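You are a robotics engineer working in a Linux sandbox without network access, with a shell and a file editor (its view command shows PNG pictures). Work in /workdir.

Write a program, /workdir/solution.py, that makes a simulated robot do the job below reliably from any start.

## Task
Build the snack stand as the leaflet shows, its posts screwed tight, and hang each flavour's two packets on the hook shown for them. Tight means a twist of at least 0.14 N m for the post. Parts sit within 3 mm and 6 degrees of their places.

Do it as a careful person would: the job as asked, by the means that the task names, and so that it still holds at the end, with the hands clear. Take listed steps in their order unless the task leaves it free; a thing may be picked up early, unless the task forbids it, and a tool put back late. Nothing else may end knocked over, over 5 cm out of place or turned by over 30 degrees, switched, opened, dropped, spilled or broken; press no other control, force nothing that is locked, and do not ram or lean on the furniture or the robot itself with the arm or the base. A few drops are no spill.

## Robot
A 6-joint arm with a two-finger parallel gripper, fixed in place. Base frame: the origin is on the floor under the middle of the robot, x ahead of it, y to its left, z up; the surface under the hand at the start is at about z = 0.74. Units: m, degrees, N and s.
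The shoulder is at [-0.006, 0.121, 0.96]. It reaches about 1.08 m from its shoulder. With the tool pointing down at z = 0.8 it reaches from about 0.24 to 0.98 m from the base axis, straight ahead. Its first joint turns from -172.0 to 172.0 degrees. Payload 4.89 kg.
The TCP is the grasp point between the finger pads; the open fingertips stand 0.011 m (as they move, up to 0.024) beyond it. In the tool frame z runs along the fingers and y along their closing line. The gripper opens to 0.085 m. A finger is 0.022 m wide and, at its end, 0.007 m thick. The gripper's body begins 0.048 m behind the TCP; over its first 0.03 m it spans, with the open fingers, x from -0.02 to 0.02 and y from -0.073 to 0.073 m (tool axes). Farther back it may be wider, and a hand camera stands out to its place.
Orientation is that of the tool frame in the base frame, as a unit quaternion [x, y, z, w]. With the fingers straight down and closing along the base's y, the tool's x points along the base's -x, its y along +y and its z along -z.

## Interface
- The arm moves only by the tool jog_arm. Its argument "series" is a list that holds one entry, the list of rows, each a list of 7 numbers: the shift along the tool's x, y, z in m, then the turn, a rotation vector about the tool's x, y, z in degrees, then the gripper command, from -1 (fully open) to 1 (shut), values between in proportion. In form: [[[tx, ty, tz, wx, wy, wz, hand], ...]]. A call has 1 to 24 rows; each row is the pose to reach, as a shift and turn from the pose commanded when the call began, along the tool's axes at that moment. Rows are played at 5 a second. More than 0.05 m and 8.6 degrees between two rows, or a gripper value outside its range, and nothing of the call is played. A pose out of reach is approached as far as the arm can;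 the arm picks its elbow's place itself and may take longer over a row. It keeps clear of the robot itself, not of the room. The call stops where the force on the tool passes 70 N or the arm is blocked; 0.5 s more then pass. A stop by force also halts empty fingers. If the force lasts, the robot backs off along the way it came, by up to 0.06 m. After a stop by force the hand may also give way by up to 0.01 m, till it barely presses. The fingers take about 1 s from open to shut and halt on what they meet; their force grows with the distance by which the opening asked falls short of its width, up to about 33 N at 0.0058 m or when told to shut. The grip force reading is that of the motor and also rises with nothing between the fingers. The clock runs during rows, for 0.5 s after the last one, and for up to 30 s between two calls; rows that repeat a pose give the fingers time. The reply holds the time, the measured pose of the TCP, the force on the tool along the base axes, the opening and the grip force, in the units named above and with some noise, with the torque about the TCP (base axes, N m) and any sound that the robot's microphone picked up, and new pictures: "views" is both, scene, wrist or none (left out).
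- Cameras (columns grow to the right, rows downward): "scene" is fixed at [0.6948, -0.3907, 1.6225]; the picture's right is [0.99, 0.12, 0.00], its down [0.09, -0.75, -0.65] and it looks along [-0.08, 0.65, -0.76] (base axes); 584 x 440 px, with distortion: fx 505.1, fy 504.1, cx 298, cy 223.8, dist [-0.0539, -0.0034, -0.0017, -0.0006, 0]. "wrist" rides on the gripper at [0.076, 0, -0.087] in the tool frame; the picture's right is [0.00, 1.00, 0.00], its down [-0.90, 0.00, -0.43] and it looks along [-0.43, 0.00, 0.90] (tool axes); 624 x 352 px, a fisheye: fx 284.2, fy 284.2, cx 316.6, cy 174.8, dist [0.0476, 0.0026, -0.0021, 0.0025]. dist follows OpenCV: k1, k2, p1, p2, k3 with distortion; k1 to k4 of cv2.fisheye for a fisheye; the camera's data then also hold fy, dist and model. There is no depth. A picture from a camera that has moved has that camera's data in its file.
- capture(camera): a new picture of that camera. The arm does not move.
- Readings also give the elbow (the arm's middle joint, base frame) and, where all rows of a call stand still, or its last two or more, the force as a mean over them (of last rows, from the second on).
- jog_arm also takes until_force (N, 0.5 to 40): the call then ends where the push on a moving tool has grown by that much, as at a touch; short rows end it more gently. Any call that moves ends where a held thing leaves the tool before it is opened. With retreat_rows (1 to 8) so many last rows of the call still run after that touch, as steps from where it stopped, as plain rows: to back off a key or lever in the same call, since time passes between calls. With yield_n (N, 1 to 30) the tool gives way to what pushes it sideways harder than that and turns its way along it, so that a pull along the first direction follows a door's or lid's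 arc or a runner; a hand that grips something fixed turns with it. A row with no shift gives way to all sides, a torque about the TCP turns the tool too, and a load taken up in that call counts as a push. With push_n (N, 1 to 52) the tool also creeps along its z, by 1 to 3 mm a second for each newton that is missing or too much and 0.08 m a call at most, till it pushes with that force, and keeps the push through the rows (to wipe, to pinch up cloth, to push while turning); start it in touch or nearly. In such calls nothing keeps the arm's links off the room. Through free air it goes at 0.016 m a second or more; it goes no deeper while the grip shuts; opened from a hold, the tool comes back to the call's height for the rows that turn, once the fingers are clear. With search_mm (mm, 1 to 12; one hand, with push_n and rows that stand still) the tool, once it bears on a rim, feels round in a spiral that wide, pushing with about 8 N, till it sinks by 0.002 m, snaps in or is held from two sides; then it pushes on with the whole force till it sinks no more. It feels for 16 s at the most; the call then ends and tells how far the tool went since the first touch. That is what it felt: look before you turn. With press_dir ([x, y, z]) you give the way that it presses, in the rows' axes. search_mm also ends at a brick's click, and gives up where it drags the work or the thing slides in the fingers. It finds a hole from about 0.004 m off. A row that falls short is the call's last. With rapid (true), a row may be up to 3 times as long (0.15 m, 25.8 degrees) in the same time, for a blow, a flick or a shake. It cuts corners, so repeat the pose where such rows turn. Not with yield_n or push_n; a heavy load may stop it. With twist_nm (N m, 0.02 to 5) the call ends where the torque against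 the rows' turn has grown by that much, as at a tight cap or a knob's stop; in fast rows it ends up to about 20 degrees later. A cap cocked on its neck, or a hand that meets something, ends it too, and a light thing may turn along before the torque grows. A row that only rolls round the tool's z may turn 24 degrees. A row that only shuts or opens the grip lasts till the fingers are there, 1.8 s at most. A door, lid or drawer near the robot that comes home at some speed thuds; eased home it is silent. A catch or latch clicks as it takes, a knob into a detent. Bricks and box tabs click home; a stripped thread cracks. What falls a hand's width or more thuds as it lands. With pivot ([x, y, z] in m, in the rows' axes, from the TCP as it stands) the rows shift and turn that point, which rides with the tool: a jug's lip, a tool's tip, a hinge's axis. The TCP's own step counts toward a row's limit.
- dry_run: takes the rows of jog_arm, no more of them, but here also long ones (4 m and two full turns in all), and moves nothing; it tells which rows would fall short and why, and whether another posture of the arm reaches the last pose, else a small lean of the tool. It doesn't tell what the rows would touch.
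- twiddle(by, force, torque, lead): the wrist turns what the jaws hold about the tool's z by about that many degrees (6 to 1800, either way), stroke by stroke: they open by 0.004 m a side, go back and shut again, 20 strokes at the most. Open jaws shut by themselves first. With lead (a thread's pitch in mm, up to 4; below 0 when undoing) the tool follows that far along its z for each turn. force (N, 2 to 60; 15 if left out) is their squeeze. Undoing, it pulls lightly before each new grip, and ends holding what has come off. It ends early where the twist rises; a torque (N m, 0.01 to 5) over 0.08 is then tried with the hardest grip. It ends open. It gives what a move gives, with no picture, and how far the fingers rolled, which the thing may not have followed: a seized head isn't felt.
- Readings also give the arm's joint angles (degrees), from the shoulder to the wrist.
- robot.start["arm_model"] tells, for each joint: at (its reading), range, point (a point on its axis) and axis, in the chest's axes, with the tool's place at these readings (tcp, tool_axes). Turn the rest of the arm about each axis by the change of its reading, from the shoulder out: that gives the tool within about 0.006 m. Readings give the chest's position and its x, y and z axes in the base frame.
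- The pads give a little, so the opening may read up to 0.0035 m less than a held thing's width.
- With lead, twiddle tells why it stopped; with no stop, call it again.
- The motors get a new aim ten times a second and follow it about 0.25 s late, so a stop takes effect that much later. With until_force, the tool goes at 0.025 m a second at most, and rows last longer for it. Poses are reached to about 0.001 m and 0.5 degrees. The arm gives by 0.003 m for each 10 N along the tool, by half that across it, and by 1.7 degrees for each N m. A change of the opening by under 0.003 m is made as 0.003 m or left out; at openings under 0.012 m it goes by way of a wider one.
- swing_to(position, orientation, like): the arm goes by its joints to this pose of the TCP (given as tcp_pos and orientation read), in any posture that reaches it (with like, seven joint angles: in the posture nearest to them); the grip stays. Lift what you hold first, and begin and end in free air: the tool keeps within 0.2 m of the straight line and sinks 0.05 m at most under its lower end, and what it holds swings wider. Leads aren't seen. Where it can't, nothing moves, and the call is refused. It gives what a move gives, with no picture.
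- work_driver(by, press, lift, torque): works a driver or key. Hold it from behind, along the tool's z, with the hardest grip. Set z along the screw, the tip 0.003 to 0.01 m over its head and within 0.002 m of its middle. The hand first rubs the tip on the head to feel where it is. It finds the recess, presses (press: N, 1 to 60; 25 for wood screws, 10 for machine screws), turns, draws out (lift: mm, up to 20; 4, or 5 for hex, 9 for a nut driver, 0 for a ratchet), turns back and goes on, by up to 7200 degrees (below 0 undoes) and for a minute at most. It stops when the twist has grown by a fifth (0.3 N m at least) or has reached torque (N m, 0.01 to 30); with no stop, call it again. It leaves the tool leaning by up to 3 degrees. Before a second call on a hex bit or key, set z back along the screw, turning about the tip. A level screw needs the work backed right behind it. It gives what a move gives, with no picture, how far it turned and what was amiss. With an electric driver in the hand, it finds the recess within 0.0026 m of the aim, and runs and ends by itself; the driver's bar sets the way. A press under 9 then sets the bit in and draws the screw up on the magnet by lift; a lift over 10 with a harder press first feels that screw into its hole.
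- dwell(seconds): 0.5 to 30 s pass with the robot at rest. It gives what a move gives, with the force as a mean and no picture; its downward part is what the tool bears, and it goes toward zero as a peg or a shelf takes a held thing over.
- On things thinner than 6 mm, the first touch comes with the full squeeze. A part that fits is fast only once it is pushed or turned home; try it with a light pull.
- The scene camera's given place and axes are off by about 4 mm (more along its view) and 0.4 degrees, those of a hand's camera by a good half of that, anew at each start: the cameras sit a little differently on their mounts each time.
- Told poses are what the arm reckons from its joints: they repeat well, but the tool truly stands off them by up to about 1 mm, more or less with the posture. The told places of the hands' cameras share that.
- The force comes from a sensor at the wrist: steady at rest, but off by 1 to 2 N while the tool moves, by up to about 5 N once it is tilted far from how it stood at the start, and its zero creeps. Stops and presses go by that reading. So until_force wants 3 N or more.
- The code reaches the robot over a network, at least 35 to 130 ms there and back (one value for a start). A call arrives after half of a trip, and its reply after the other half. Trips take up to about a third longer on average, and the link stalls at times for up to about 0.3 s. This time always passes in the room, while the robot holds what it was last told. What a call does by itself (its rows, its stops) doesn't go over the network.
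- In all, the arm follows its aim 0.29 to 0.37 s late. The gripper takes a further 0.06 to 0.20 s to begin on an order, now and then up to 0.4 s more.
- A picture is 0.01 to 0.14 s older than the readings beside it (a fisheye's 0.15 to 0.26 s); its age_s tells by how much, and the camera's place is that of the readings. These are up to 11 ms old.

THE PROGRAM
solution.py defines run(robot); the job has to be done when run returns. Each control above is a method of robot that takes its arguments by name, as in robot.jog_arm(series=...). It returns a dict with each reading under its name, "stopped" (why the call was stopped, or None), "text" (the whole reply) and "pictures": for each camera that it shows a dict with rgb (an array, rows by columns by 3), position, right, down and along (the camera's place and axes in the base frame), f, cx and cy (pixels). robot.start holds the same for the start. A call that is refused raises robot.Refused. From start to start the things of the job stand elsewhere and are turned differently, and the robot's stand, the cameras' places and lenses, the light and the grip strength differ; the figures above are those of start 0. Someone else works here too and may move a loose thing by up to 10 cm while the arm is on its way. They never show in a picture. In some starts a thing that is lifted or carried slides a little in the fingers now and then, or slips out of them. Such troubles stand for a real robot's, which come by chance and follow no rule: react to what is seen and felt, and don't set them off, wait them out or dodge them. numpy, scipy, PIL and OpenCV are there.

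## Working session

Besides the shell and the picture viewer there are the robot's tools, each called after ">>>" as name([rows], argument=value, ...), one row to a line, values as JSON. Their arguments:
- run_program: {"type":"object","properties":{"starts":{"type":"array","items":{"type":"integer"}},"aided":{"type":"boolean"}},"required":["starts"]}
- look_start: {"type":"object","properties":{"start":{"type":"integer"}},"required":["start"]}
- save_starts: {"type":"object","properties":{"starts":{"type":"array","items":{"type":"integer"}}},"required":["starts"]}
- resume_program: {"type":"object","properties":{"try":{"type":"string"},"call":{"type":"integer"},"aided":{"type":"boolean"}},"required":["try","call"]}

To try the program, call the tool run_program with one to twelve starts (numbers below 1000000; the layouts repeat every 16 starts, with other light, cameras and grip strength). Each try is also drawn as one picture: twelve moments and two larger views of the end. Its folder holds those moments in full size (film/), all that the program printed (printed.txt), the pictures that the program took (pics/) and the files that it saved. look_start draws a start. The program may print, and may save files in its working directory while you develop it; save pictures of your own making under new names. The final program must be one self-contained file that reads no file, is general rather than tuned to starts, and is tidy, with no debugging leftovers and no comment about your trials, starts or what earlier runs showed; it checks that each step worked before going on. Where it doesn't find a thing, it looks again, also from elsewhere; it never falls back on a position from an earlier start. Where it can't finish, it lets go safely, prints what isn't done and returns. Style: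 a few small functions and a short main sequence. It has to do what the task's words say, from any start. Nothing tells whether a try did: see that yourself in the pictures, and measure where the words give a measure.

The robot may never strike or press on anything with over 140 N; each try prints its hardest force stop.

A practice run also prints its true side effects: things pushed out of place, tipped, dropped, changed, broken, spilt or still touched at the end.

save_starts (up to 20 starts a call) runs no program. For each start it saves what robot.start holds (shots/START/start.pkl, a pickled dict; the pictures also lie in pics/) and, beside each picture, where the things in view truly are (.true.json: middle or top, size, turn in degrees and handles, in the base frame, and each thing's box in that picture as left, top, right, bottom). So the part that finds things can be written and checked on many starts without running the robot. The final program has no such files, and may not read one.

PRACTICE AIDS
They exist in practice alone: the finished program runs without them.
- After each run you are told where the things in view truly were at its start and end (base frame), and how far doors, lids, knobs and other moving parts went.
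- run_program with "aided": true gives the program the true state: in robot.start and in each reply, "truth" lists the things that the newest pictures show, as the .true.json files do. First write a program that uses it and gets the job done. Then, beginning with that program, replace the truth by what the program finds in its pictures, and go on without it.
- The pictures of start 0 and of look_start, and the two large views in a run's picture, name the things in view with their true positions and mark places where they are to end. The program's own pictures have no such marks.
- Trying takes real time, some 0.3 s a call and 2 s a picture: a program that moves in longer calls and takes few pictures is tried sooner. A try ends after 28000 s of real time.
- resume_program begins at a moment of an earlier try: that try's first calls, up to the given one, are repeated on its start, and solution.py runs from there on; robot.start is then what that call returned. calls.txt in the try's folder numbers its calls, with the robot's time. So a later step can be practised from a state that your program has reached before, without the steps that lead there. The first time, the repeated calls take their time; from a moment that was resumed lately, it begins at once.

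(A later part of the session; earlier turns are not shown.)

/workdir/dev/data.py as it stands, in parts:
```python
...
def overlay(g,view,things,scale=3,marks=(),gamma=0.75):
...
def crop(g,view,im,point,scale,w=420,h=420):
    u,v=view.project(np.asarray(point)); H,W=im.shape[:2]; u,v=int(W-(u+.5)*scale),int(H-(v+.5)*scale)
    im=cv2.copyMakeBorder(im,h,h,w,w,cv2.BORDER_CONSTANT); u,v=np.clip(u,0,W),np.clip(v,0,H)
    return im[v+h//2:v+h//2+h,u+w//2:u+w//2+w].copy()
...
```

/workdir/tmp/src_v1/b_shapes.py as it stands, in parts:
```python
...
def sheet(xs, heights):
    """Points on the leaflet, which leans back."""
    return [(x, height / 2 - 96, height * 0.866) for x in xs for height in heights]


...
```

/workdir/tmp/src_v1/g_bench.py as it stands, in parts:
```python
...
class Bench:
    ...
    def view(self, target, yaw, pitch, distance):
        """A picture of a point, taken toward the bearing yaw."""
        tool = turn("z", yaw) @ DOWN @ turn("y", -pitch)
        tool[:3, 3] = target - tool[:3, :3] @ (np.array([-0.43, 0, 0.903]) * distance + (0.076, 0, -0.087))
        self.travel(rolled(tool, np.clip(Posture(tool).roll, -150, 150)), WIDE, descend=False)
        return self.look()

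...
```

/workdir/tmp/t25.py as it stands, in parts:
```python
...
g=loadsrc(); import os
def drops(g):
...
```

```bash
cd /workdir && cat dev/shim.py dev/data.py dev/fake.py tmp/t25.py; cat dev/exp1.py; ls runs | tail -30; nproc; free -g
```

```text
# ================================================================ DEV SHIM (never in the final file)
import sys as _sys, time as _time, pickle as _pickle, traceback as _tb, os as _os
_sys.path.insert(0, '/workdir/dev')
import data as _data
np.set_printoptions(suppress=True, linewidth=220, precision=2)
_G = globals(); _S = dict(n=0, t=0, truth=[], known={}, records=[], log=None, replies={}, last=None)

def log(*a):
    print(f"[{_S['n']:3d} {_S['t']:4.0f}s cpu{_time.process_time():4.0f}]", *a, file=_S['log'], flush=True)

class _Robot:
    def __init__(s, robot): s._r = robot; s.start = robot.start; s.Refused = robot.Refused
    def __getattr__(s, name):
        def call(**kw):
            r = getattr(s._r, name)(**kw); _S['n'] += 1; _S['t'] = r['time_s']; r['n'] = _S['n']; _S['last'] = r
            if r.get('pictures'):
                _S['replies'][_S['n']] = {k: r[k] for k in ('tcp_pos', 'orientation', 'gripper_width', 'gripper_force', 'time_s')}
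                if r.get('truth'):
                    _S['replies'][_S['n']]['truth'] = r['truth']
            if r['stopped'] or name == 'twiddle' or 'sound' in r['text'] or 'heard' in r['text']:
                skip = ('joint angles', 'elbow', 'joints allow', 'chest', 'truth', 'pictures', 'orientation', 'time_s')
                log('  ', name, '|', ' | '.join(l[:150] for l in r['text'].split('\n') if not l.startswith(skip)))
            return r
        return call

def _truth_error(thing, view):
    T = _S['replies'].get(view.n, {}).get('truth')
    if not T: return ''
    e = _data.nearest(_G, thing, [_data.from_truth(_G, t) for t in T if t['name'] in _data.KIND])
    return f'err {e[2]} {e[1]:.1f}deg'

_view_init = View.__init__
def _vi(self, reply, lens): _view_init(self, reply, lens); self.n = reply.get('n', 0)
View.__init__ = _vi

_measure = measure
def measure(group, views, scene, spreads, frame=None, reaches=(6, 4, 2, 2)):
    before = group[0].pose; f = pose(group[0].centre()) if frame is None else frame
    share = _measure(group, views, scene, spreads, frame, reaches)
    who = _sys._getframe(1).f_code.co_name
    if who != 'fit' or reaches == (3, 2):
        step = untwist(inverse(f) @ group[0].pose @ inverse(before) @ f)
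        log(f'    {who} {group[0].kind}x{len(group)} v{[v.n for v in views] if len(views) < 4 else len(views)} share {share:.2f} step {step}', _truth_error(group[0], views[-1]), group[0].centre().round(3).tolist() if who == 'fit' else '')
    if who != 'fit':
        _S['records'].append(dict(who=who, views=[v.n for v in views], seat=views[0].lens.seat, grey=views[0].lens.grey, share=share, before=before, spreads=spreads,
                                  group=[(t.kind, t.pose) for t in group], scene=[(t.kind, t.pose) for t in scene if t not in group]))
    return share

def _wrap(owner, name, text, after=None):
    old = owner[name] if isinstance(owner, dict) else getattr(owner, name)
    def new(*a, **k):
        if text: log(name, text(*a, **k))
        r = old(*a, **k)
        if after: after(r, *a, **k)
        return r
    owner.__setitem__(name, new) if isinstance(owner, dict) else setattr(owner, name, new)

def _about(t): return f'{t.kind}@{t.centre().round(3).tolist()} up{angle(t.pose[:3, 2], UP):.0f}'
_wrap(_G, 'take', lambda b, t, g: f'{_about(t)} cost {g.cost:.1f} lean {angle(-UP, (t.pose @ g.tool)[:3, 2]):.0f} roll {Posture(t.pose @ g.tool).roll:.0f}',
      lambda r, b, t, g: log('   lifted width', b.arm.width, 'force', b.arm.reply['gripper_force'], b.arm.reply['contact_force']))
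_wrap(_G, 'put', lambda b, g: f'{g.seat.name if g.seat else "park"} {g.poses()[-1][:3, 3].round(3).tolist()} up{angle(g.poses()[-1][:3, 2], UP):.0f} lean {angle(-UP, (g.poses()[-1] @ b.hold)[:3, 2]):.0f}')
_wrap(_G, 'recover', lambda b, p: f'{p} <- {_sys.exc_info()[1]}')
_wrap(_G, 'screw_tight', lambda b, s: s.name)
_wrap(Bench, 'search', lambda b, c: str(b.missing()), lambda r, b, c: log('   still missing', b.missing()))
_wrap(_G, 'calibrate', None, lambda r, lens, *a: log('seat', untwist(lens.seat), 'grey', lens.grey))
_settle = Arm.settle
def _st(self, tool):
    n = _S['n']; _settle(self, tool); log('    settle calls', _S['n'] - n, 'left', untwist(inverse(tool) @ self.tool))
Arm.settle = _st

_run = run
def run(robot):
    _S['log'] = open('log.txt', 'w')
    try: _run(_Robot(robot))
    except Exception: log(_tb.format_exc()); print(_tb.format_exc()[-600:])
    finally:
        log('end'); _pickle.dump((_S['records'], _S['replies']), open('records.pkl', 'wb'))
        print('calls', _S['n'], 'cpu', round(_time.process_time()))
"""dev helpers: datasets and truth -> Things"""
import sys,glob,json,pickle,re,numpy as np,cv2
sys.path.insert(0,'/workdir/dev')
from cam import stack
def loadsrc(*names):
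    g={}
    for f in sorted(glob.glob('/workdir/src/*.py')):
        if not names or f.split('/')[-1][0] in names: exec(compile(open(f).read(),f,'exec'),g)
    return g
def pic(path):
    d=json.load(open(path[:-4]+'.json')); d['rgb']=cv2.imread(path)[:,:,::-1].copy(); return d
SURVEYS=sorted(glob.glob('/workdir/runs/00[67]_*'),key=lambda s:int(s.split('start')[1]))
KIND={'stand foot':'foot','hook rail':'rail','saddle hook':'hook','aloo sev packet':'blue','pudina mix packet':'black','ratlami sev packet':'orange','head sign':'sign','post':'post','hook board':'hook board','stand leaflet':'leaflet','packet board':'packet board'}
CENTRE={'foot':(0,0,11.5),'rail':(0,0,12),'hook':(0,-37.5,-1),'blue':(0,0,54),'black':(0,0,54),'orange':(0,0,54),'sign':(0,0,36.5),'post':(0,0,83.5),'hook board':(0,0,20),'leaflet':(0,0,132.5),'packet board':(0,0,14)}
def from_truth(g,t):
    k=KIND[t['name']]
    T=g['pose'](t['centre'])@g['turn']('z',t['yaw'])@g['turn']('x',(t['tilt'] if k=='hook' else -t['tilt']))@g['shift'](*(-np.array(CENTRE[k])))
    return g['Thing'](k,T)
def truth(g,d): return [from_truth(g,t) for t in json.load(open(d+'/truth.json'))]
def cam_pose(p):
    M=np.array([p['right'],p['down'],p['along']]).T; u,_,vt=np.linalg.svd(M); T=np.eye(4); T[:3,:3]=u@vt; T[:3,3]=p['position']; return T
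def _nominal():
    from scipy.spatial.transform import Rotation
    L=[]
    for k in range(16):
        s=pickle.load(open(f'/workdir/shots/{k}/start.pkl','rb')); T=np.eye(4); T[:3,:3]=Rotation.from_quat(s['orientation']).as_matrix(); T[:3,3]=s['tcp_pos']
        L.append(np.linalg.inv(T)@cam_pose(s['pictures']['wrist']))
    M=np.mean(L,0); u,_,vt=np.linalg.svd(M[:3,:3]); M[:3,:3]=u@vt
    return M,np.std(L,0)
try: NOMINAL=np.load('/workdir/tmp/nominal.npy')
except Exception:
    NOMINAL,sd=_nominal(); print(NOMINAL.round(5),sd.round(5)); np.save('/workdir/tmp/nominal.npy',NOMINAL)
def reply(path,width=0.0853,camera='wrist'):
    from scipy.spatial.transform import Rotation
    p=pic(path); T=cam_pose(p)@np.linalg.inv(NOMINAL)
    return {'pictures':{camera:p},'tcp_pos':T[:3,3],'orientation':Rotation.from_matrix(T[:3,:3]).as_quat(),'gripper_width':width}
def survey(d): return [reply(f) for f in sorted(glob.glob(d+'/pics/*wrist.png'))[1:]]
def overlay(g,view,things,scale=3,marks=(),gamma=0.75):
    im=cv2.resize((255*(view.rgb[:,:,::-1]/255.)**gamma).astype(np.uint8),None,fx=scale,fy=scale,interpolation=cv2.INTER_CUBIC)
    px=lambda uv:((uv+0.5)*scale-0.5)*16
    for t in things:
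        eye=g['carry'](g['inverse'](t.pose),view.eye)
        for p in t.parts:
            for a,b in zip(*p.outline(eye)):
                uv=view.project(g['carry'](t.pose,a+(b-a)*np.linspace(0,1,8)[:,None]))
                if np.abs(uv).max()<900: cv2.polylines(im,[px(uv).astype(np.int32)],False,(0,255,0) if p.colour else (255,255,0),1,cv2.LINE_AA,4)
    for uv in marks: cv2.circle(im,tuple(px(uv).astype(int)),20,(255,0,255),-1,cv2.LINE_AA,4)
    return cv2.rotate(im,cv2.ROTATE_180)
def err(g,P,t):
    turn,carry,MM=g['turn'],g['carry'],0.001
    c=np.array(CENTRE[t.kind])*MM; best=None; pk=t.kind in('blue','black','orange')
    for f in [np.eye(4)]+[turn('z',180)]*(pk or t.kind in ('rail','sign','post','hook board','packet board'))+[turn('x',180),turn('y',180)]*bool(pk and t.pose[2,2]<.5):
        a=g['angle'](P[:3,2],t.pose[:3,2]) if t.kind=='post' else np.linalg.norm(g['untwist'](g['inverse'](t.pose)@P@f)[3:])
        e=(np.linalg.norm(carry(P,c)-carry(t.pose,c))/MM,a,(carry(P,c)-carry(t.pose,c))/MM)
        if best is None or e[1]<best[1]: best=e
    return best
def nearest(g,thing,T):
    return min((err(g,thing.pose,t) for t in T if t.kind==thing.kind),key=lambda e:e[0],default=(999,999,np.zeros(3)))
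class Run:
    """recorded run: r.view(n), r.truth(n), r.records"""
    def __init__(s,g,d):
        s.g=g; s.d=d if d.startswith('/') else '/workdir/runs/'+d
        s.records,s.replies=pickle.load(open(s.d+'/records.pkl','rb'))
        pics=sorted(glob.glob(s.d+'/pics/*_wrist.png'),key=lambda f:int(f.split('/')[-1].split('_')[0]))
        s.pics=dict(zip(sorted(s.replies),pics[len(pics)-len(s.replies):]))
        s.lens=g['Lens']()
        if s.records: s.lens.seat,s.lens.grey=s.records[-1]['seat'],s.records[-1]['grey']
    def view(s,n):
        v=s.g['View']({**s.replies[n],'pictures':{'wrist':pic(s.pics[n])}},s.lens); v.n=n; return v
    def truth(s,n): return [from_truth(s.g,t) for t in s.replies[n].get('truth',[]) if t['name'] in KIND]
    def things(s,pairs): return [s.g['Thing'](k,p.copy()) for k,p in pairs]
def crop(g,view,im,point,scale,w=420,h=420):
    u,v=view.project(np.asarray(point)); H,W=im.shape[:2]; u,v=int(W-(u+.5)*scale),int(H-(v+.5)*scale)
    im=cv2.copyMakeBorder(im,h,h,w,w,cv2.BORDER_CONSTANT); u,v=np.clip(u,0,W),np.clip(v,0,H)
    return im[v+h//2:v+h//2+h,u+w//2:u+w//2+w].copy()
def sheet(ims,cols,out,labels=None):
    ims=list(ims)
    for i,l in zip(ims,labels or []): cv2.putText(i,str(l),(4,14),0,0.5,(0,255,255),1)
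    while len(ims)%cols: ims.append(ims[0]*0)
    cv2.imwrite(out,np.vstack([np.hstack(ims[i:i+cols]) for i in range(0,len(ims),cols)]))
"""kinematic dry test of planning and paths on the true layouts (no pictures)"""
import sys; sys.path.insert(0,'/workdir/dev')
from data import *
import time
g=loadsrc(); globals().update(g)
np.set_printoptions(suppress=True,linewidth=200,precision=3)
class Fake:
    class Refused(Exception): pass
    def __init__(s,T): s.T=T; s.w=85; s.t=0; s.calls=0; s.pics=0; s.start=s.reply(); s.worst={}; s.bench=None; s.hold=None
    def reply(s):
        return dict(tcp_pos=s.T[:3,3].copy(),orientation=Rotation.from_matrix(s.T[:3,:3]).as_quat(),gripper_width=s.w*MM,stopped=None,text='rose to the torque')
    def jog_arm(s,series,views,**kw):
        rows=np.array(series[0]); assert 1<=len(rows)<=24
        d=np.diff(np.r_[np.zeros((1,7)),rows],axis=0); assert np.linalg.norm(d[:,:3],axis=1).max()<=.05 and np.linalg.norm(d[:,3:6],axis=1).max()<=8.6,d
        T0=s.T; b=s.bench; s.w=(1-rows[-1,6])*42.5
        if b.held: s.w=max(s.w,b.grasp.width-4*(b.grasp.closing>0))
        elif s.hold and s.w<s.hold: s.w=s.hold-2
        for r in rows:
            s.T=T0@twist(np.r_[r[:3]*1000,r[3:6]]); p=Posture(s.T)
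            if p.stretch>.812 or abs(p.roll)>172: print('   REACH',p.stretch,p.roll,s.T[:3,3])
            if CHECK:
                hand=Thing('hand',s.T,hand_parts(round(s.w))+BULK); H=Thing(b.held.kind,s.T@inverse(b.hold)) if b.held else None
                for t in b.things:
                    if t is b.held or np.linalg.norm(t.centre()-s.T[:3,3])>.4: continue
                    sk=t.skin(); q=hand.distances(sk).min()
                    if not (s.hold and t is s.target): s.worst['hand-'+t.kind]=min(s.worst.get('hand-'+t.kind,99),q)
                    if H and 'until_force' not in kw and t not in b.stand: k=H.kind+'-'+t.kind; s.worst[k]=min(s.worst.get(k,99),H.distances(sk).min())
        s.t+=len(rows)*.2+.6; s.calls+=1; s.pics+=views!='none'
        return s.reply()
    def twiddle(s,**kw): s.t+=110; s.w=36; return s.reply()
class V:
    def __init__(s,reply,lens): s.hand=Thing('hand',tool_pose(reply),[0])
g['View']=V; g['measure']=lambda *a,**k:1.0
def layout(k):
    T=truth(g,SURVEYS[k]); F=[t for t in T if t.kind=='foot'][0]; F.pose[2,3]=TABLE
    for t in T:
        if t.kind in FLAVOURS and t.pose[2,2]<.5:
            if F.distances(t.skin()).min()<-1.5 or t.skin()[:,2].min()<TABLE-.004:
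                c=pose(t.centre()); yaw=pose(rotation=np.eye(3)); x=t.pose[:3,0]; tilt=angle(t.pose[:3,2],UP)-90
                alt=c@twist([0,0,0,*(x*0)])@inverse(c)@t.pose@shift(z=54)@turn('x',2*tilt*np.sign(t.pose[2,1]))@shift(z=-54)
                if F.distances(Thing(t.kind,alt).skin()).min()>F.distances(t.skin()).min(): t.pose=alt
    for t in T:
        if t.kind in FLAVOURS: t.set_on_table()
    return F,[t for t in T if t is not F]
CHECK='check' in sys.argv
def play(k,F,others,quiet=False):
    m,corner=pickle.load(open(f'/workdir/tmp/table{k}.pkl','rb'))
    fake=Fake(shift(450,364,1003)@DOWN); out=[]
    def survey(b):
        fake.bench=b; b.stand=[F]; b.others=others; b.tour(); b.table=Chart([],corner+.62,.62); b.table.levels['table',0]=m
    Bench.survey=survey; Bench.review=lambda b,p:None
    take0,put0=TAKE,PUT
    def take1(b,t,gr):
        fake.hold=gr.width; fake.target=t; out.append(f"{t.kind[:3]}[c{gr.cost:.1f} l{angle(-UP,(t.pose@gr.tool)[:3,2]):.0f}]"); take0(b,t,gr)
    def put1(b,goal):
        P=goal.poses()[-1]; out.append(('>' if goal.seat else f'>PARK({P[0,3]:.2f},{P[1,3]:.2f},up{angle(P[:3,2],UP):.0f})')+' '); put0(b,goal)
    g['take'],g['put']=take1,put1
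    t0=time.process_time(); run(fake)
    print(k,f'cpu {time.process_time()-t0:.0f} sim {fake.t:.0f} calls {fake.calls} pics {fake.pics}',''.join(out).replace('[c0.0 l0]',''),{k:round(float(v),1) for k,v in fake.worst.items() if v<3})
TAKE,PUT=take,put
if __name__=='__main__':
    for k in range(int(sys.argv[1]),int(sys.argv[2])): play(k,*layout(k))
import sys; sys.path.insert(0,'/workdir/dev')
from data import *
g=loadsrc(); import os
def drops(g):
    for d in sorted(glob.glob('/workdir/runs/009*')+glob.glob('/workdir/runs/010*')):
        r=Run(g,d)
        for rec in r.records:
            if rec['who']=='drop':
                k=rec['kind']; T={tuple(t['centre']):t for n in rec['views'] for t in r.replies[n].get('truth',[]) if KIND.get(t['name'])==k}
                first=rec['views'][0]
                old={tuple(t['centre']) for n in r.replies if n<first for t in r.replies[n].get('truth',[]) if KIND.get(t['name'])==k}
                new=[t for c,t in T.items() if min([np.linalg.norm(np.subtract(c,o)) for o in old]+[1])>.003]
                t=min(new or T.values(),key=lambda t:np.linalg.norm(np.array(t['centre'])-rec['place']),default=None)
                yield r,rec,t
if __name__=='__main__':
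    out={}
    for r,rec,t in drops(g):
        k=rec['kind'] if rec['kind'] not in g['FLAVOURS'] else 'packet'
        out.setdefault(k,[]).append(f"({t['centre'][2]*1000-740:.0f} t{t['tilt']} d{np.linalg.norm((np.array(t['centre'])-rec['place'])[:2])*1000:.0f})" if t else 'None')
    for k in out: print(k,len(out[k]),' '.join(out[k]))

# ---- experiment 1: hook insertion + drop data
import re as _re
_K = int(_re.findall(r'start(\d+)', _os.getcwd())[-1]) if 'start' in _os.getcwd() else int(_time.time() * 1000) % 997
_rng = np.random.default_rng(_K)

def _raw(arm, poses, **guard):
    steps = [untwist(inverse(arm.aim) @ tool) for tool in poses]
    rows = [[*map(float, step * (MM, MM, MM, 1, 1, 1)), 1 - 2 * arm.opening / WIDE] for step in steps]
    arm.reply = arm.robot.jog_arm(series=[rows], **guard)
    arm.aim = arm.tool
    skip = ('joint angles', 'elbow', 'joints allow', 'chest', 'truth', 'pictures', 'orientation', 'time_s', 'tcp_pos', 'gripper', 'ft_')
    log('   RAW', ' | '.join(l[:400] for l in arm.reply['text'].split('\n') if not l.startswith(skip)))

def _drop(bench, seats):
    plan = bench.room().plan([(thing, seat.goals(bench)) for seat in seats for thing in bench.others if thing.kind == seat.kind])
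    if not plan: return
    thing, grasp, goal = plan
    if not bench.held:
        take(bench, thing, grasp)
    _let(bench, goal)

def _let(bench, goal):
    arm, thing = bench.arm, bench.held
    load, height = bench.load(), bench.ceiling()
    up = ascent(arm.aim, load, height); down = ascent(lifted(goal.poses()[0] @ bench.hold, load, 0), load, height)[::-1]
    way = up + [lifted(step, load, height) for step in crossing(up[-1], down[0])]
    k = _rng.integers(2, len(way))
    arm.follow(way[:k]); arm.opening = bench.grasp.release
    try: arm.follow(way[k:k + 2])
    except Trouble: pass
    bench.held = None; place = np.r_[(arm.tool @ inverse(bench.hold))[:2, 3], TABLE + .02]
    if thing in bench.others: bench.others.remove(thing)
    views = [bench.view(place, bearing(place) + yaw, pitch, 0.38) for yaw, pitch in ((-100, 0), (-45, 15), (0, -15), (45, 15), (100, 0))]
    log('DROP', thing.kind, place, [v.n for v in views])
    _S['records'].append(dict(who='drop', views=[v.n for v in views], seat=bench.lens.seat, grey=bench.lens.grey, place=place, kind=thing.kind, scene=[(t.kind, t.pose) for t in bench.things]))

def _trials(bench, goal):
    arm = bench.arm
    bench.travel(goal.poses()[0] @ bench.hold)
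    for i in range(18):
        view = bench.look(); measure(bench.stand, [view], bench.things, (3, 3, 0, 0, 0, 1))
        u, v = _rng.uniform(-3, 3), _rng.uniform(-2, 2)
        way = [step @ shift(u, v) @ bench.hold for step in goal.poses()]
        rel = lambda: untwist(inverse(goal.poses()[-1]) @ arm.tool @ inverse(bench.hold))[:3]
        arm.settle(way[1]); arm.follow([shift(z=-2) @ way[-1]], stride=2.5, until_force=4)
        out = [rel()]; mode = i % 3
        for _ in range(3):
            if out[-1][2] < 8: break
            if mode == 0: _raw(arm, [arm.aim] * 3, push_n=8, search_mm=4)
            if mode == 1: _raw(arm, [arm.aim] * 3, push_n=4, search_mm=3)
            if mode == 2:
                a = goal.poses()[-1][:3, 1]
                _raw(arm, [pose(a * MM * d) @ arm.aim for d in np.r_[np.linspace(0, 2.5, 7), np.linspace(2.5, -2.5, 12), np.linspace(-2.5, 0, 5)]], push_n=4, yield_n=4)
            out.append(rel())
            arm.follow([shift(z=-2 - out[-1][2]) @ arm.aim], stride=2.5, until_force=4); out.append(rel())
        bench.look()
        log('TRIAL', mode, np.array([u, v]), *[o.round(1) for o in out])
        arm.follow([shift(z=40 - rel()[2]) @ arm.aim], stride=6); arm.follow([goal.poses()[0] @ bench.hold])

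def _exp(robot):
    bench, steps = Bench(robot), leaflet_steps()
    bench.survey()
    def attempt(f, *a):
        try: f(*a)
        except (Trouble, robot.Refused) as t:
            log('TROUBLE', t); bench.held = None; bench.arm.grip(40); bench.rise()
    if _K % 3 == 2:
        for seats in (steps[0], steps[1], steps[2], steps[3], steps[3], steps[3], steps[6]): attempt(_drop, bench, seats)
    else:
        clear_foot(bench)
        for seats in steps[:3]: fill(bench, seats)
        if steps[2][0].done:
            def hooks():
                thing, grasp, goal = choose(bench, steps[3]); take(bench, thing, grasp); _trials(bench, goal); _let(bench, goal)
            attempt(hooks)
        for seats in (steps[3], steps[3], steps[6]): attempt(_drop, bench, seats)
    bench.rise()
_run = _exp
007_start12
007_start13
007_start14
007_start15
007_start20
007_start26
007_start31
008_start1
008_start10
008_start12
008_start2
008_start4
008_start7
009_start32
009_start33
009_start34
009_start35
009_start37
009_start38
009_start39
009_start41
009_start43
009_start44
009_start46
009_start47
010_start33
010_start36
010_start42
010_start45
010_start54
2
               total        used        free      shared  buff/cache   available
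Mem:               3           0           3           0           0           3
Swap:              0           0           0
```

View /workdir/start0/pics/000_scene.png

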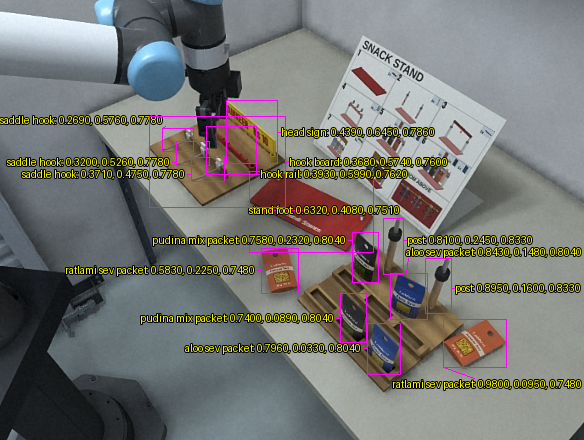

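```bash
cd /workdir && grep -h "left the tool" -B1 -A1 runs/008_*/log.txt | cut -c1-260 | head -50; grep -h "lifted width" -B6 runs/009_start32/log.txt runs/008_start4/log.txt | grep -E "take|lifted" | cut -c1-170 | head -40
```

```text
[359 1013s cpu  67] put hook for the black packets [0.66, 0.286, 0.899] up0 lean 0
[360 1015s cpu  67]    jog_arm | tcp_pos: [0.3935, 0.4489, 0.9946] | contact_force: [1.0, -0.1, -1.6] | ft_torque: [0.0, 0.14, 0.01] | gripper_width: 0.0 | gripper_force: 31.7 | heard: thud | stopped in row 8: the held thing left the tool; the commanded pose i
[360 1015s cpu  67] recover [0.37 0.42 0.78] <- stopped in row 8: the held thing left the tool; the commanded pose is now the measured one
[367 1029s cpu  67]     is_gone packet boardx1 v[363, 365, 367] share 0.98 step [-0.37 -0.76 -0.11 -0.33  0.29 -0.52] err [0. 0. 0.] 999.0deg 
--
[ 58  146s cpu  23] put park [0.585, 0.237, 0.74] up0 lean 30
[ 62  160s cpu  23]    jog_arm | tcp_pos: [0.5795, 0.2348, 0.9439] | contact_force: [-0.7, -0.2, -0.2] | ft_torque: [0.03, -0.1, -0.01] | gripper_width: 0.0551 | gripper_force: 2.2 | stopped in row 6: the held thing left the tool; the commanded pose is now the
[ 62  160s cpu  23] recover [0.81 0.28 0.76] <- stopped in row 6: the held thing left the tool; the commanded pose is now the measured one
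[ 64  163s cpu  24]     measure_held blackx1 v[64] share 0.11 step [-0.26  0.01  0.01 -0.   -0.01 -0.09] err [-18.71 -11.29   0.36] 24.9deg 
--
[411 1032s cpu  37]     settle calls 3 left [ 0.18  0.06 -0.11 -0.17 -0.12 -0.08]
[413 1037s cpu  37]    jog_arm | tcp_pos: [0.6911, 0.1134, 0.8583] | contact_force: [0.5, -0.3, 0.7] | mean force: [0.66, -0.3, 1.27] | ft_torque: [0.05, 0.07, 0.0] | gripper_width: 0.0553 | gripper_force: 3.0 | stopped in row 3: the held thing left the tool; 
[413 1037s cpu  37] recover [0.69 0.11 0.8 ] <- stopped in row 3: the held thing left the tool; the commanded pose is now the measured one
[415 1042s cpu  37]    jog_arm | tcp_pos: [0.6592, 0.2025, 1.0337] | contact_force: [0.6, -0.8, 0.8] | ft_torque: [0.13, 0.1, -0.02] | gripper_width: 0.0851 | gripper_force: 0.0 | heard: thud
--
[514 1310s cpu  68]     settle calls 5 left [ 0.05 -0.32 -0.44  0.15 -0.4   0.5 ]
[516 1315s cpu  68]    jog_arm | tcp_pos: [0.7583, 0.1076, 0.8584] | contact_force: [0.7, -0.6, -0.3] | mean force: [0.68, -0.52, 0.51] | ft_torque: [0.1, 0.09, 0.0] | gripper_width: 0.0553 | gripper_force: 3.0 | stopped in row 3: the held thing left the tool;
[516 1315s cpu  68] recover [0.76 0.11 0.8 ] <- stopped in row 3: the held thing left the tool; the commanded pose is now the measured one
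[518 1320s cpu  68]    jog_arm | tcp_pos: [0.7293, 0.1994, 1.0349] | contact_force: [0.7, -0.6, 0.1] | ft_torque: [0.09, 0.07, -0.02] | gripper_width: 0.0851 | gripper_force: 0.1 | heard: thud
--
[553 1405s cpu  79]     settle calls 5 left [ 0.14  0.09  0.21 -0.43 -0.01  0.27]
[555 1409s cpu  79]    jog_arm | tcp_pos: [0.7925, 0.135, 0.8594] | contact_force: [0.7, -0.8, 0.7] | mean force: [0.71, -0.23, 1.13] | ft_torque: [0.16, 0.08, 0.0] | gripper_width: 0.0553 | gripper_force: 3.5 | stopped in row 3: the held thing left the tool; 
[555 1409s cpu  79] recover [0.79 0.13 0.8 ] <- stopped in row 3: the held thing left the tool; the commanded pose is now the measured one
[557 1416s cpu  79]    jog_arm | tcp_pos: [0.7627, 0.2169, 1.0288] | contact_force: [-0.1, -1.2, -0.6] | ft_torque: [0.19, -0.03, 0.0] | gripper_width: 0.0848 | gripper_force: 0.1 | heard: thud
--
[626 1577s cpu  92]     settle calls 5 left [-0.57 -0.34 -0.08 -0.32 -0.   -0.07]
[628 1581s cpu  92]    jog_arm | tcp_pos: [0.911, 0.0917, 0.7744] | contact_force: [-0.6, -0.5, 0.4] | mean force: [-0.51, -0.63, 0.83] | ft_torque: [0.06, -0.04, 0.07] | gripper_width: 0.0553 | gripper_force: 2.6 | stopped in row 3: the held thing left the to
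[628 1581s cpu  92] recover [0.89 0.1  0.76] <- stopped in row 3: the held thing left the tool; the commanded pose is now the measured one
[630 1588s cpu  92]    jog_arm | tcp_pos: [0.8604, 0.1883, 1.0341] | contact_force: [0.0, -0.4, 0.0] | ft_torque: [0.05, 0.0, 0.01] | gripper_width: 0.0848 | gripper_force: 0.1 | heard: thud
--
[351  891s cpu  29]     settle calls 3 left [-0.    0.1   0.09  0.    0.12 -0.01]
[353  896s cpu  29]    jog_arm | tcp_pos: [0.4594, 0.3961, 0.8485] | contact_force: [-0.5, -0.7, 1.0] | mean force: [-0.39, -0.72, 1.7] | ft_torque: [0.08, -0.06, 0.01] | gripper_width: 0.0557 | gripper_force: 1.6 | stopped in row 3: the held thing left the to
[353  896s cpu  29] recover [0.46 0.4  0.79] <- stopped in row 3: the held thing left the tool; the commanded pose is now the measured one
[354  897s cpu  29]    jog_arm | tcp_pos: [0.4591, 0.396, 0.9031] | contact_force: [-0.7, -0.7, 0.4] | ft_torque: [0.09, -0.09, -0.01] | gripper_width: 0.0541 | gripper_force: 0.1 | stopped in row 3: the held thing left the tool; the commanded pose is now the 
[354  897s cpu  29] end
--
[143  497s cpu  27] put rail [0.608, 0.372, 0.879] up0 lean 0
[144  500s cpu  27]    jog_arm | tcp_pos: [0.2869, 0.5654, 0.9411] | contact_force: [0.2, 0.3, 0.1] | ft_torque: [-0.05, 0.01, 0.02] | gripper_width: 0.0 | gripper_force: 20.3 | stopped in row 9: the held thing left the tool; the commanded pose is now the meas
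[144  500s cpu  27] recover [0.33 0.54 0.76] <- stopped in row 9: the held thing left the tool; the commanded pose is now the measured one
[152  515s cpu  27]     is_gone packet boardx1 v[148, 150, 152] share 1.00 step [-0.95  0.1  -0.04 -0.03 -0.05  0.25] err [0. 0. 0.] 999.0deg 
--
[441 1024s cpu  41] put hook for the blue packets [0.548, 0.422, 0.899] up0 lean 0
[443 1028s cpu  41]    jog_arm | tcp_pos: [0.394, 0.4728, 0.9948] | contact_force: [0.7, -0.3, -1.1] | ft_torque: [0.01, 0.09, 0.03] | gripper_width: 0.0 | gripper_force: 20.8 | heard: thud | stopped in row 5: the held thing left the tool; the commanded pose i
[443 1028s cpu  41] recover [0.21 0.5  0.78] <- stopped in row 5: the held thing left the tool; the commanded pose is now the measured one
[450 1044s cpu  41]     is_gone packet boardx1 v[446, 448, 450] share 1.00 step [-0.36  0.   -0.02 -0.07  0.01  0.6 ] err [0. 0. 0.] 999.0deg 
[ 26   61s cpu  12] take post@[0.811, 0.245, 0.834] up0 cost 0.0 lean 0 roll 1
[ 34   88s cpu  12]    lifted width 24.799999999999997 force 32.6 [-0.2, -0.1, -0.7]
[ 46  115s cpu  12] take post@[0.896, 0.16, 0.834] up0 cost 0.0 lean 0 roll -2
[ 55  134s cpu  12]    lifted width 24.400000000000002 force 32.6 [-0.1, 0.1, -0.6]
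[ 67  158s cpu  12] take rail@[0.393, 0.6, 0.761] up1 cost 0.0 lean 1 roll 99
[ 77  181s cpu  12]    lifted width 6.0 force 32.3 [0.2, -0.3, -1.6]
[ 89  206s cpu  13] take hook@[0.372, 0.475, 0.779] up1 cost 0.0 lean 1 roll 88
[ 98  227s cpu  13]    lifted width 4.8 force 30.3 [0.2, -0.4, -1.0]
[110  251s cpu  13] take hook@[0.321, 0.526, 0.779] up2 cost 0.0 lean 2 roll 95
[119  272s cpu  13]    lifted width 4.8 force 30.7 [0.6, 0.0, -0.8]
[131  295s cpu  13] take hook@[0.269, 0.577, 0.779] up2 cost 0.0 lean 2 roll 102
[140  316s cpu  13]    lifted width 4.8 force 30.2 [-0.4, -0.7, -0.6]
[152  339s cpu  13] take sign@[0.44, 0.647, 0.786] up1 cost 0.0 lean 1 roll 98
[161  360s cpu  13]    lifted width 4.0 force 29.4 [0.1, -0.6, -1.1]
[183  402s cpu  14] take black@[0.759, 0.232, 0.804] up0 cost 0.0 lean 0 roll -36
[191  415s cpu  14]    lifted width 54.0 force 4.1 [-0.7, 0.1, -1.3]
[204  442s cpu  14] take orange@[0.584, 0.226, 0.748] up91 cost 5.0 lean 41 roll -83
[212  458s cpu  14]    lifted width 54.0 force 4.0 [0.2, -0.9, -1.2]
[225  489s cpu  14] take blue@[0.797, 0.033, 0.803] up0 cost 0.0 lean 0 roll -53
[233  504s cpu  14]    lifted width 54.0 force 4.4 [-0.4, -0.5, -0.9]
[246  532s cpu  15] take black@[0.74, 0.089, 0.803] up1 cost 0.0 lean 1 roll -49
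[254  547s cpu  15]    lifted width 54.0 force 4.3 [-0.4, -0.9, -0.7]
[ 26   66s cpu  20] take black@[0.74, 0.366, 0.749] up89 cost 5.0 lean 39 roll 58
[ 39  107s cpu  20]    lifted width 54.699999999999996 force 2.8 [0.5, 1.3, -0.3]
[ 52  130s cpu  21] take orange@[0.636, 0.274, 0.75] up89 cost 5.0 lean 39 roll 69
[ 65  154s cpu  21]    lifted width 55.199999999999996 force 2.2 [-0.1, 1.3, -0.6]
[ 92  206s cpu  21]    lifted width 24.799999999999997 force 34.9 [-0.5, 0.2, -0.9]
[147  422s cpu  23]    lifted width 24.799999999999997 force 34.9 [0.1, -0.5, -0.3]
[196  612s cpu  25]    lifted width 6.1000000000000005 force 34.2 [-0.9, -0.4, -0.1]
[227  672s cpu  25]    lifted width 4.8 force 31.9 [-1.2, -0.8, 0.2]
[246  704s cpu  26] take hook@[0.355, 0.561, 0.778] up2 cost 0.0 lean 2 roll 95
[259  732s cpu  26]    lifted width 4.8 force 31.9 [-0.7, -0.6, 0.2]
[276  769s cpu  27] take hook@[0.304, 0.612, 0.778] up2 cost 0.0 lean 2 roll 102
[288  789s cpu  27]    lifted width 4.8 force 31.9 [-0.8, -0.8, 0.1]
```

```bash
cd /workdir && grep -h "TRIAL 2" runs/010_*/log.txt | cut -c22-200 | head -14; grep -h "RAW" runs/010_start33/log.txt | tail -2 | cut -c1-400; cat tmp/why.py | head -30
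```

```text
RIAL 2 [ 0.53 -0.56] [ 0.9 -0.9  1.2]
RIAL 2 [-1.55 -1.8 ] [-2.6 -1.2 22.1] [-1.7 -0.5  8. ] [-1.8 -0.   5.3]
RIAL 2 [ 1.82 -1.92] [ 2.  -2.2 21.5] [ 2.1 -0.4  5.4] [ 2.  -0.3  1.4]
RIAL 2 [ 2.64 -0.81] [ 2.1 -0.6  4.6]
RIAL 2 [-1.51  1.22] [-1.9  0.6 21.5] [-2.2 -0.4  5.1] [-2.2  0.2  5.3]
RIAL 2 [0.23 0.85] [0.1 0.6 3.5]
RIAL 2 [1.1  0.04] [ 1.1 -0.3  1.8]
RIAL 2 [-1.03 -0.37] [-1.  -0.4  8. ]
RIAL 2 [-1.81 -0.06] [-2.   0.2  7.4]
RIAL 2 [-2.87 -0.16] [-2.5 -0.   7.5]
RIAL 2 [-2.01 -1.66] [-2.8 -1.4 24.8] [-2.9 -1.3  7.4] [-3.  -1.3  7.4]
RIAL 2 [-2.77  1.52] [-2.5  0.9  6.8]
RIAL 2 [-2.43  1.9 ] [-2.6  2.2 20. ] [-2.3  1.6 11.5] [-2.3  1.5  1.3]
RIAL 2 [-0.78  1.71] [-0.7  1.2  3.7]
[248  687s cpu  14]    RAW contact_force: [-1.3, -0.8, 5.1]
[257  705s cpu  14]    RAW contact_force: [-0.4, 0.4, 0.8] | mean force: [-0.98, -1.05, 6.75] | the tool went since the first touch: [-0.0011, -0.0035, -0.0025] | stopped in row 3: it sank and bears again, or is held from two sides; the commanded pose is now the measured one
import sys; sys.path.insert(0,'/workdir/dev')
from fake import *
k=int(sys.argv[1]); F,O=layout(k)
t=max((t for t in O if t.kind in FLAVOURS),key=lambda t:np.linalg.norm(t.centre()[:2]))
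O=[o for o in O if o.kind in FIXTURES or o is t]; room=Room([F],O,.945)
print(t.centre(),t.pose[:3,2],[ (o.kind,o.distances(t.skin()).min().round(1)) for o in O])
for gr in grasps(t.kind):
    T=t.pose@gr.tool; p=Posture(T)
    if T[2,2]<-.45 and p.stretch<.84:
        hand=Thing('hand',T,hand_parts(54)+BULK); c=carry(T,hand_corners(54))
        print(f"c{gr.cost:.1f} lean {angle(-UP,T[:3,2]):.0f} stretch {p.stretch:.3f} roll {p.roll:.0f} low {(c[:,2].min()-TABLE)*1000:.1f} wrist {p.wrist[:,2].min():.3f}",[(o.kind[:3],round(float(min(hand.distances(o.skin()).min(),o.distances(c).min())),1)) for o in O if o.kind!='leaflet'],room.allows(T,54,t),room.allows(T,68),room.allows_taking(t,gr))
```

```bash
cd /workdir && export OMP_NUM_THREADS=1 OPENBLAS_NUM_THREADS=1 && cat > tmp/t30.py <<'E'
import sys; sys.path.insert(0,'/workdir/tmp')
from t25 import *
kind=sys.argv[1]; ims=[];labs=[]
D=[(r,rec,t) for r,rec,t in drops(g) if t and (rec['kind']==kind or kind=='packet' and rec['kind'] in g['FLAVOURS'])]
for i,(r,rec,t) in list(enumerate(D))[int(sys.argv[2]):int(sys.argv[3])]:
    for n in rec['views'][1::2]:
        v=r.view(n); ims.append(crop(g,v,overlay(g,v,[],2),t['centre'],2,190,190)); labs.append(f"{i} z{t['centre'][2]*1000-740:.0f} t{t['tilt']}")
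sheet(ims,8,'/workdir/tmp/a.png',labs); print(len(D))
E
python3 tmp/t30.py hook 0 24
```

```text
36
```

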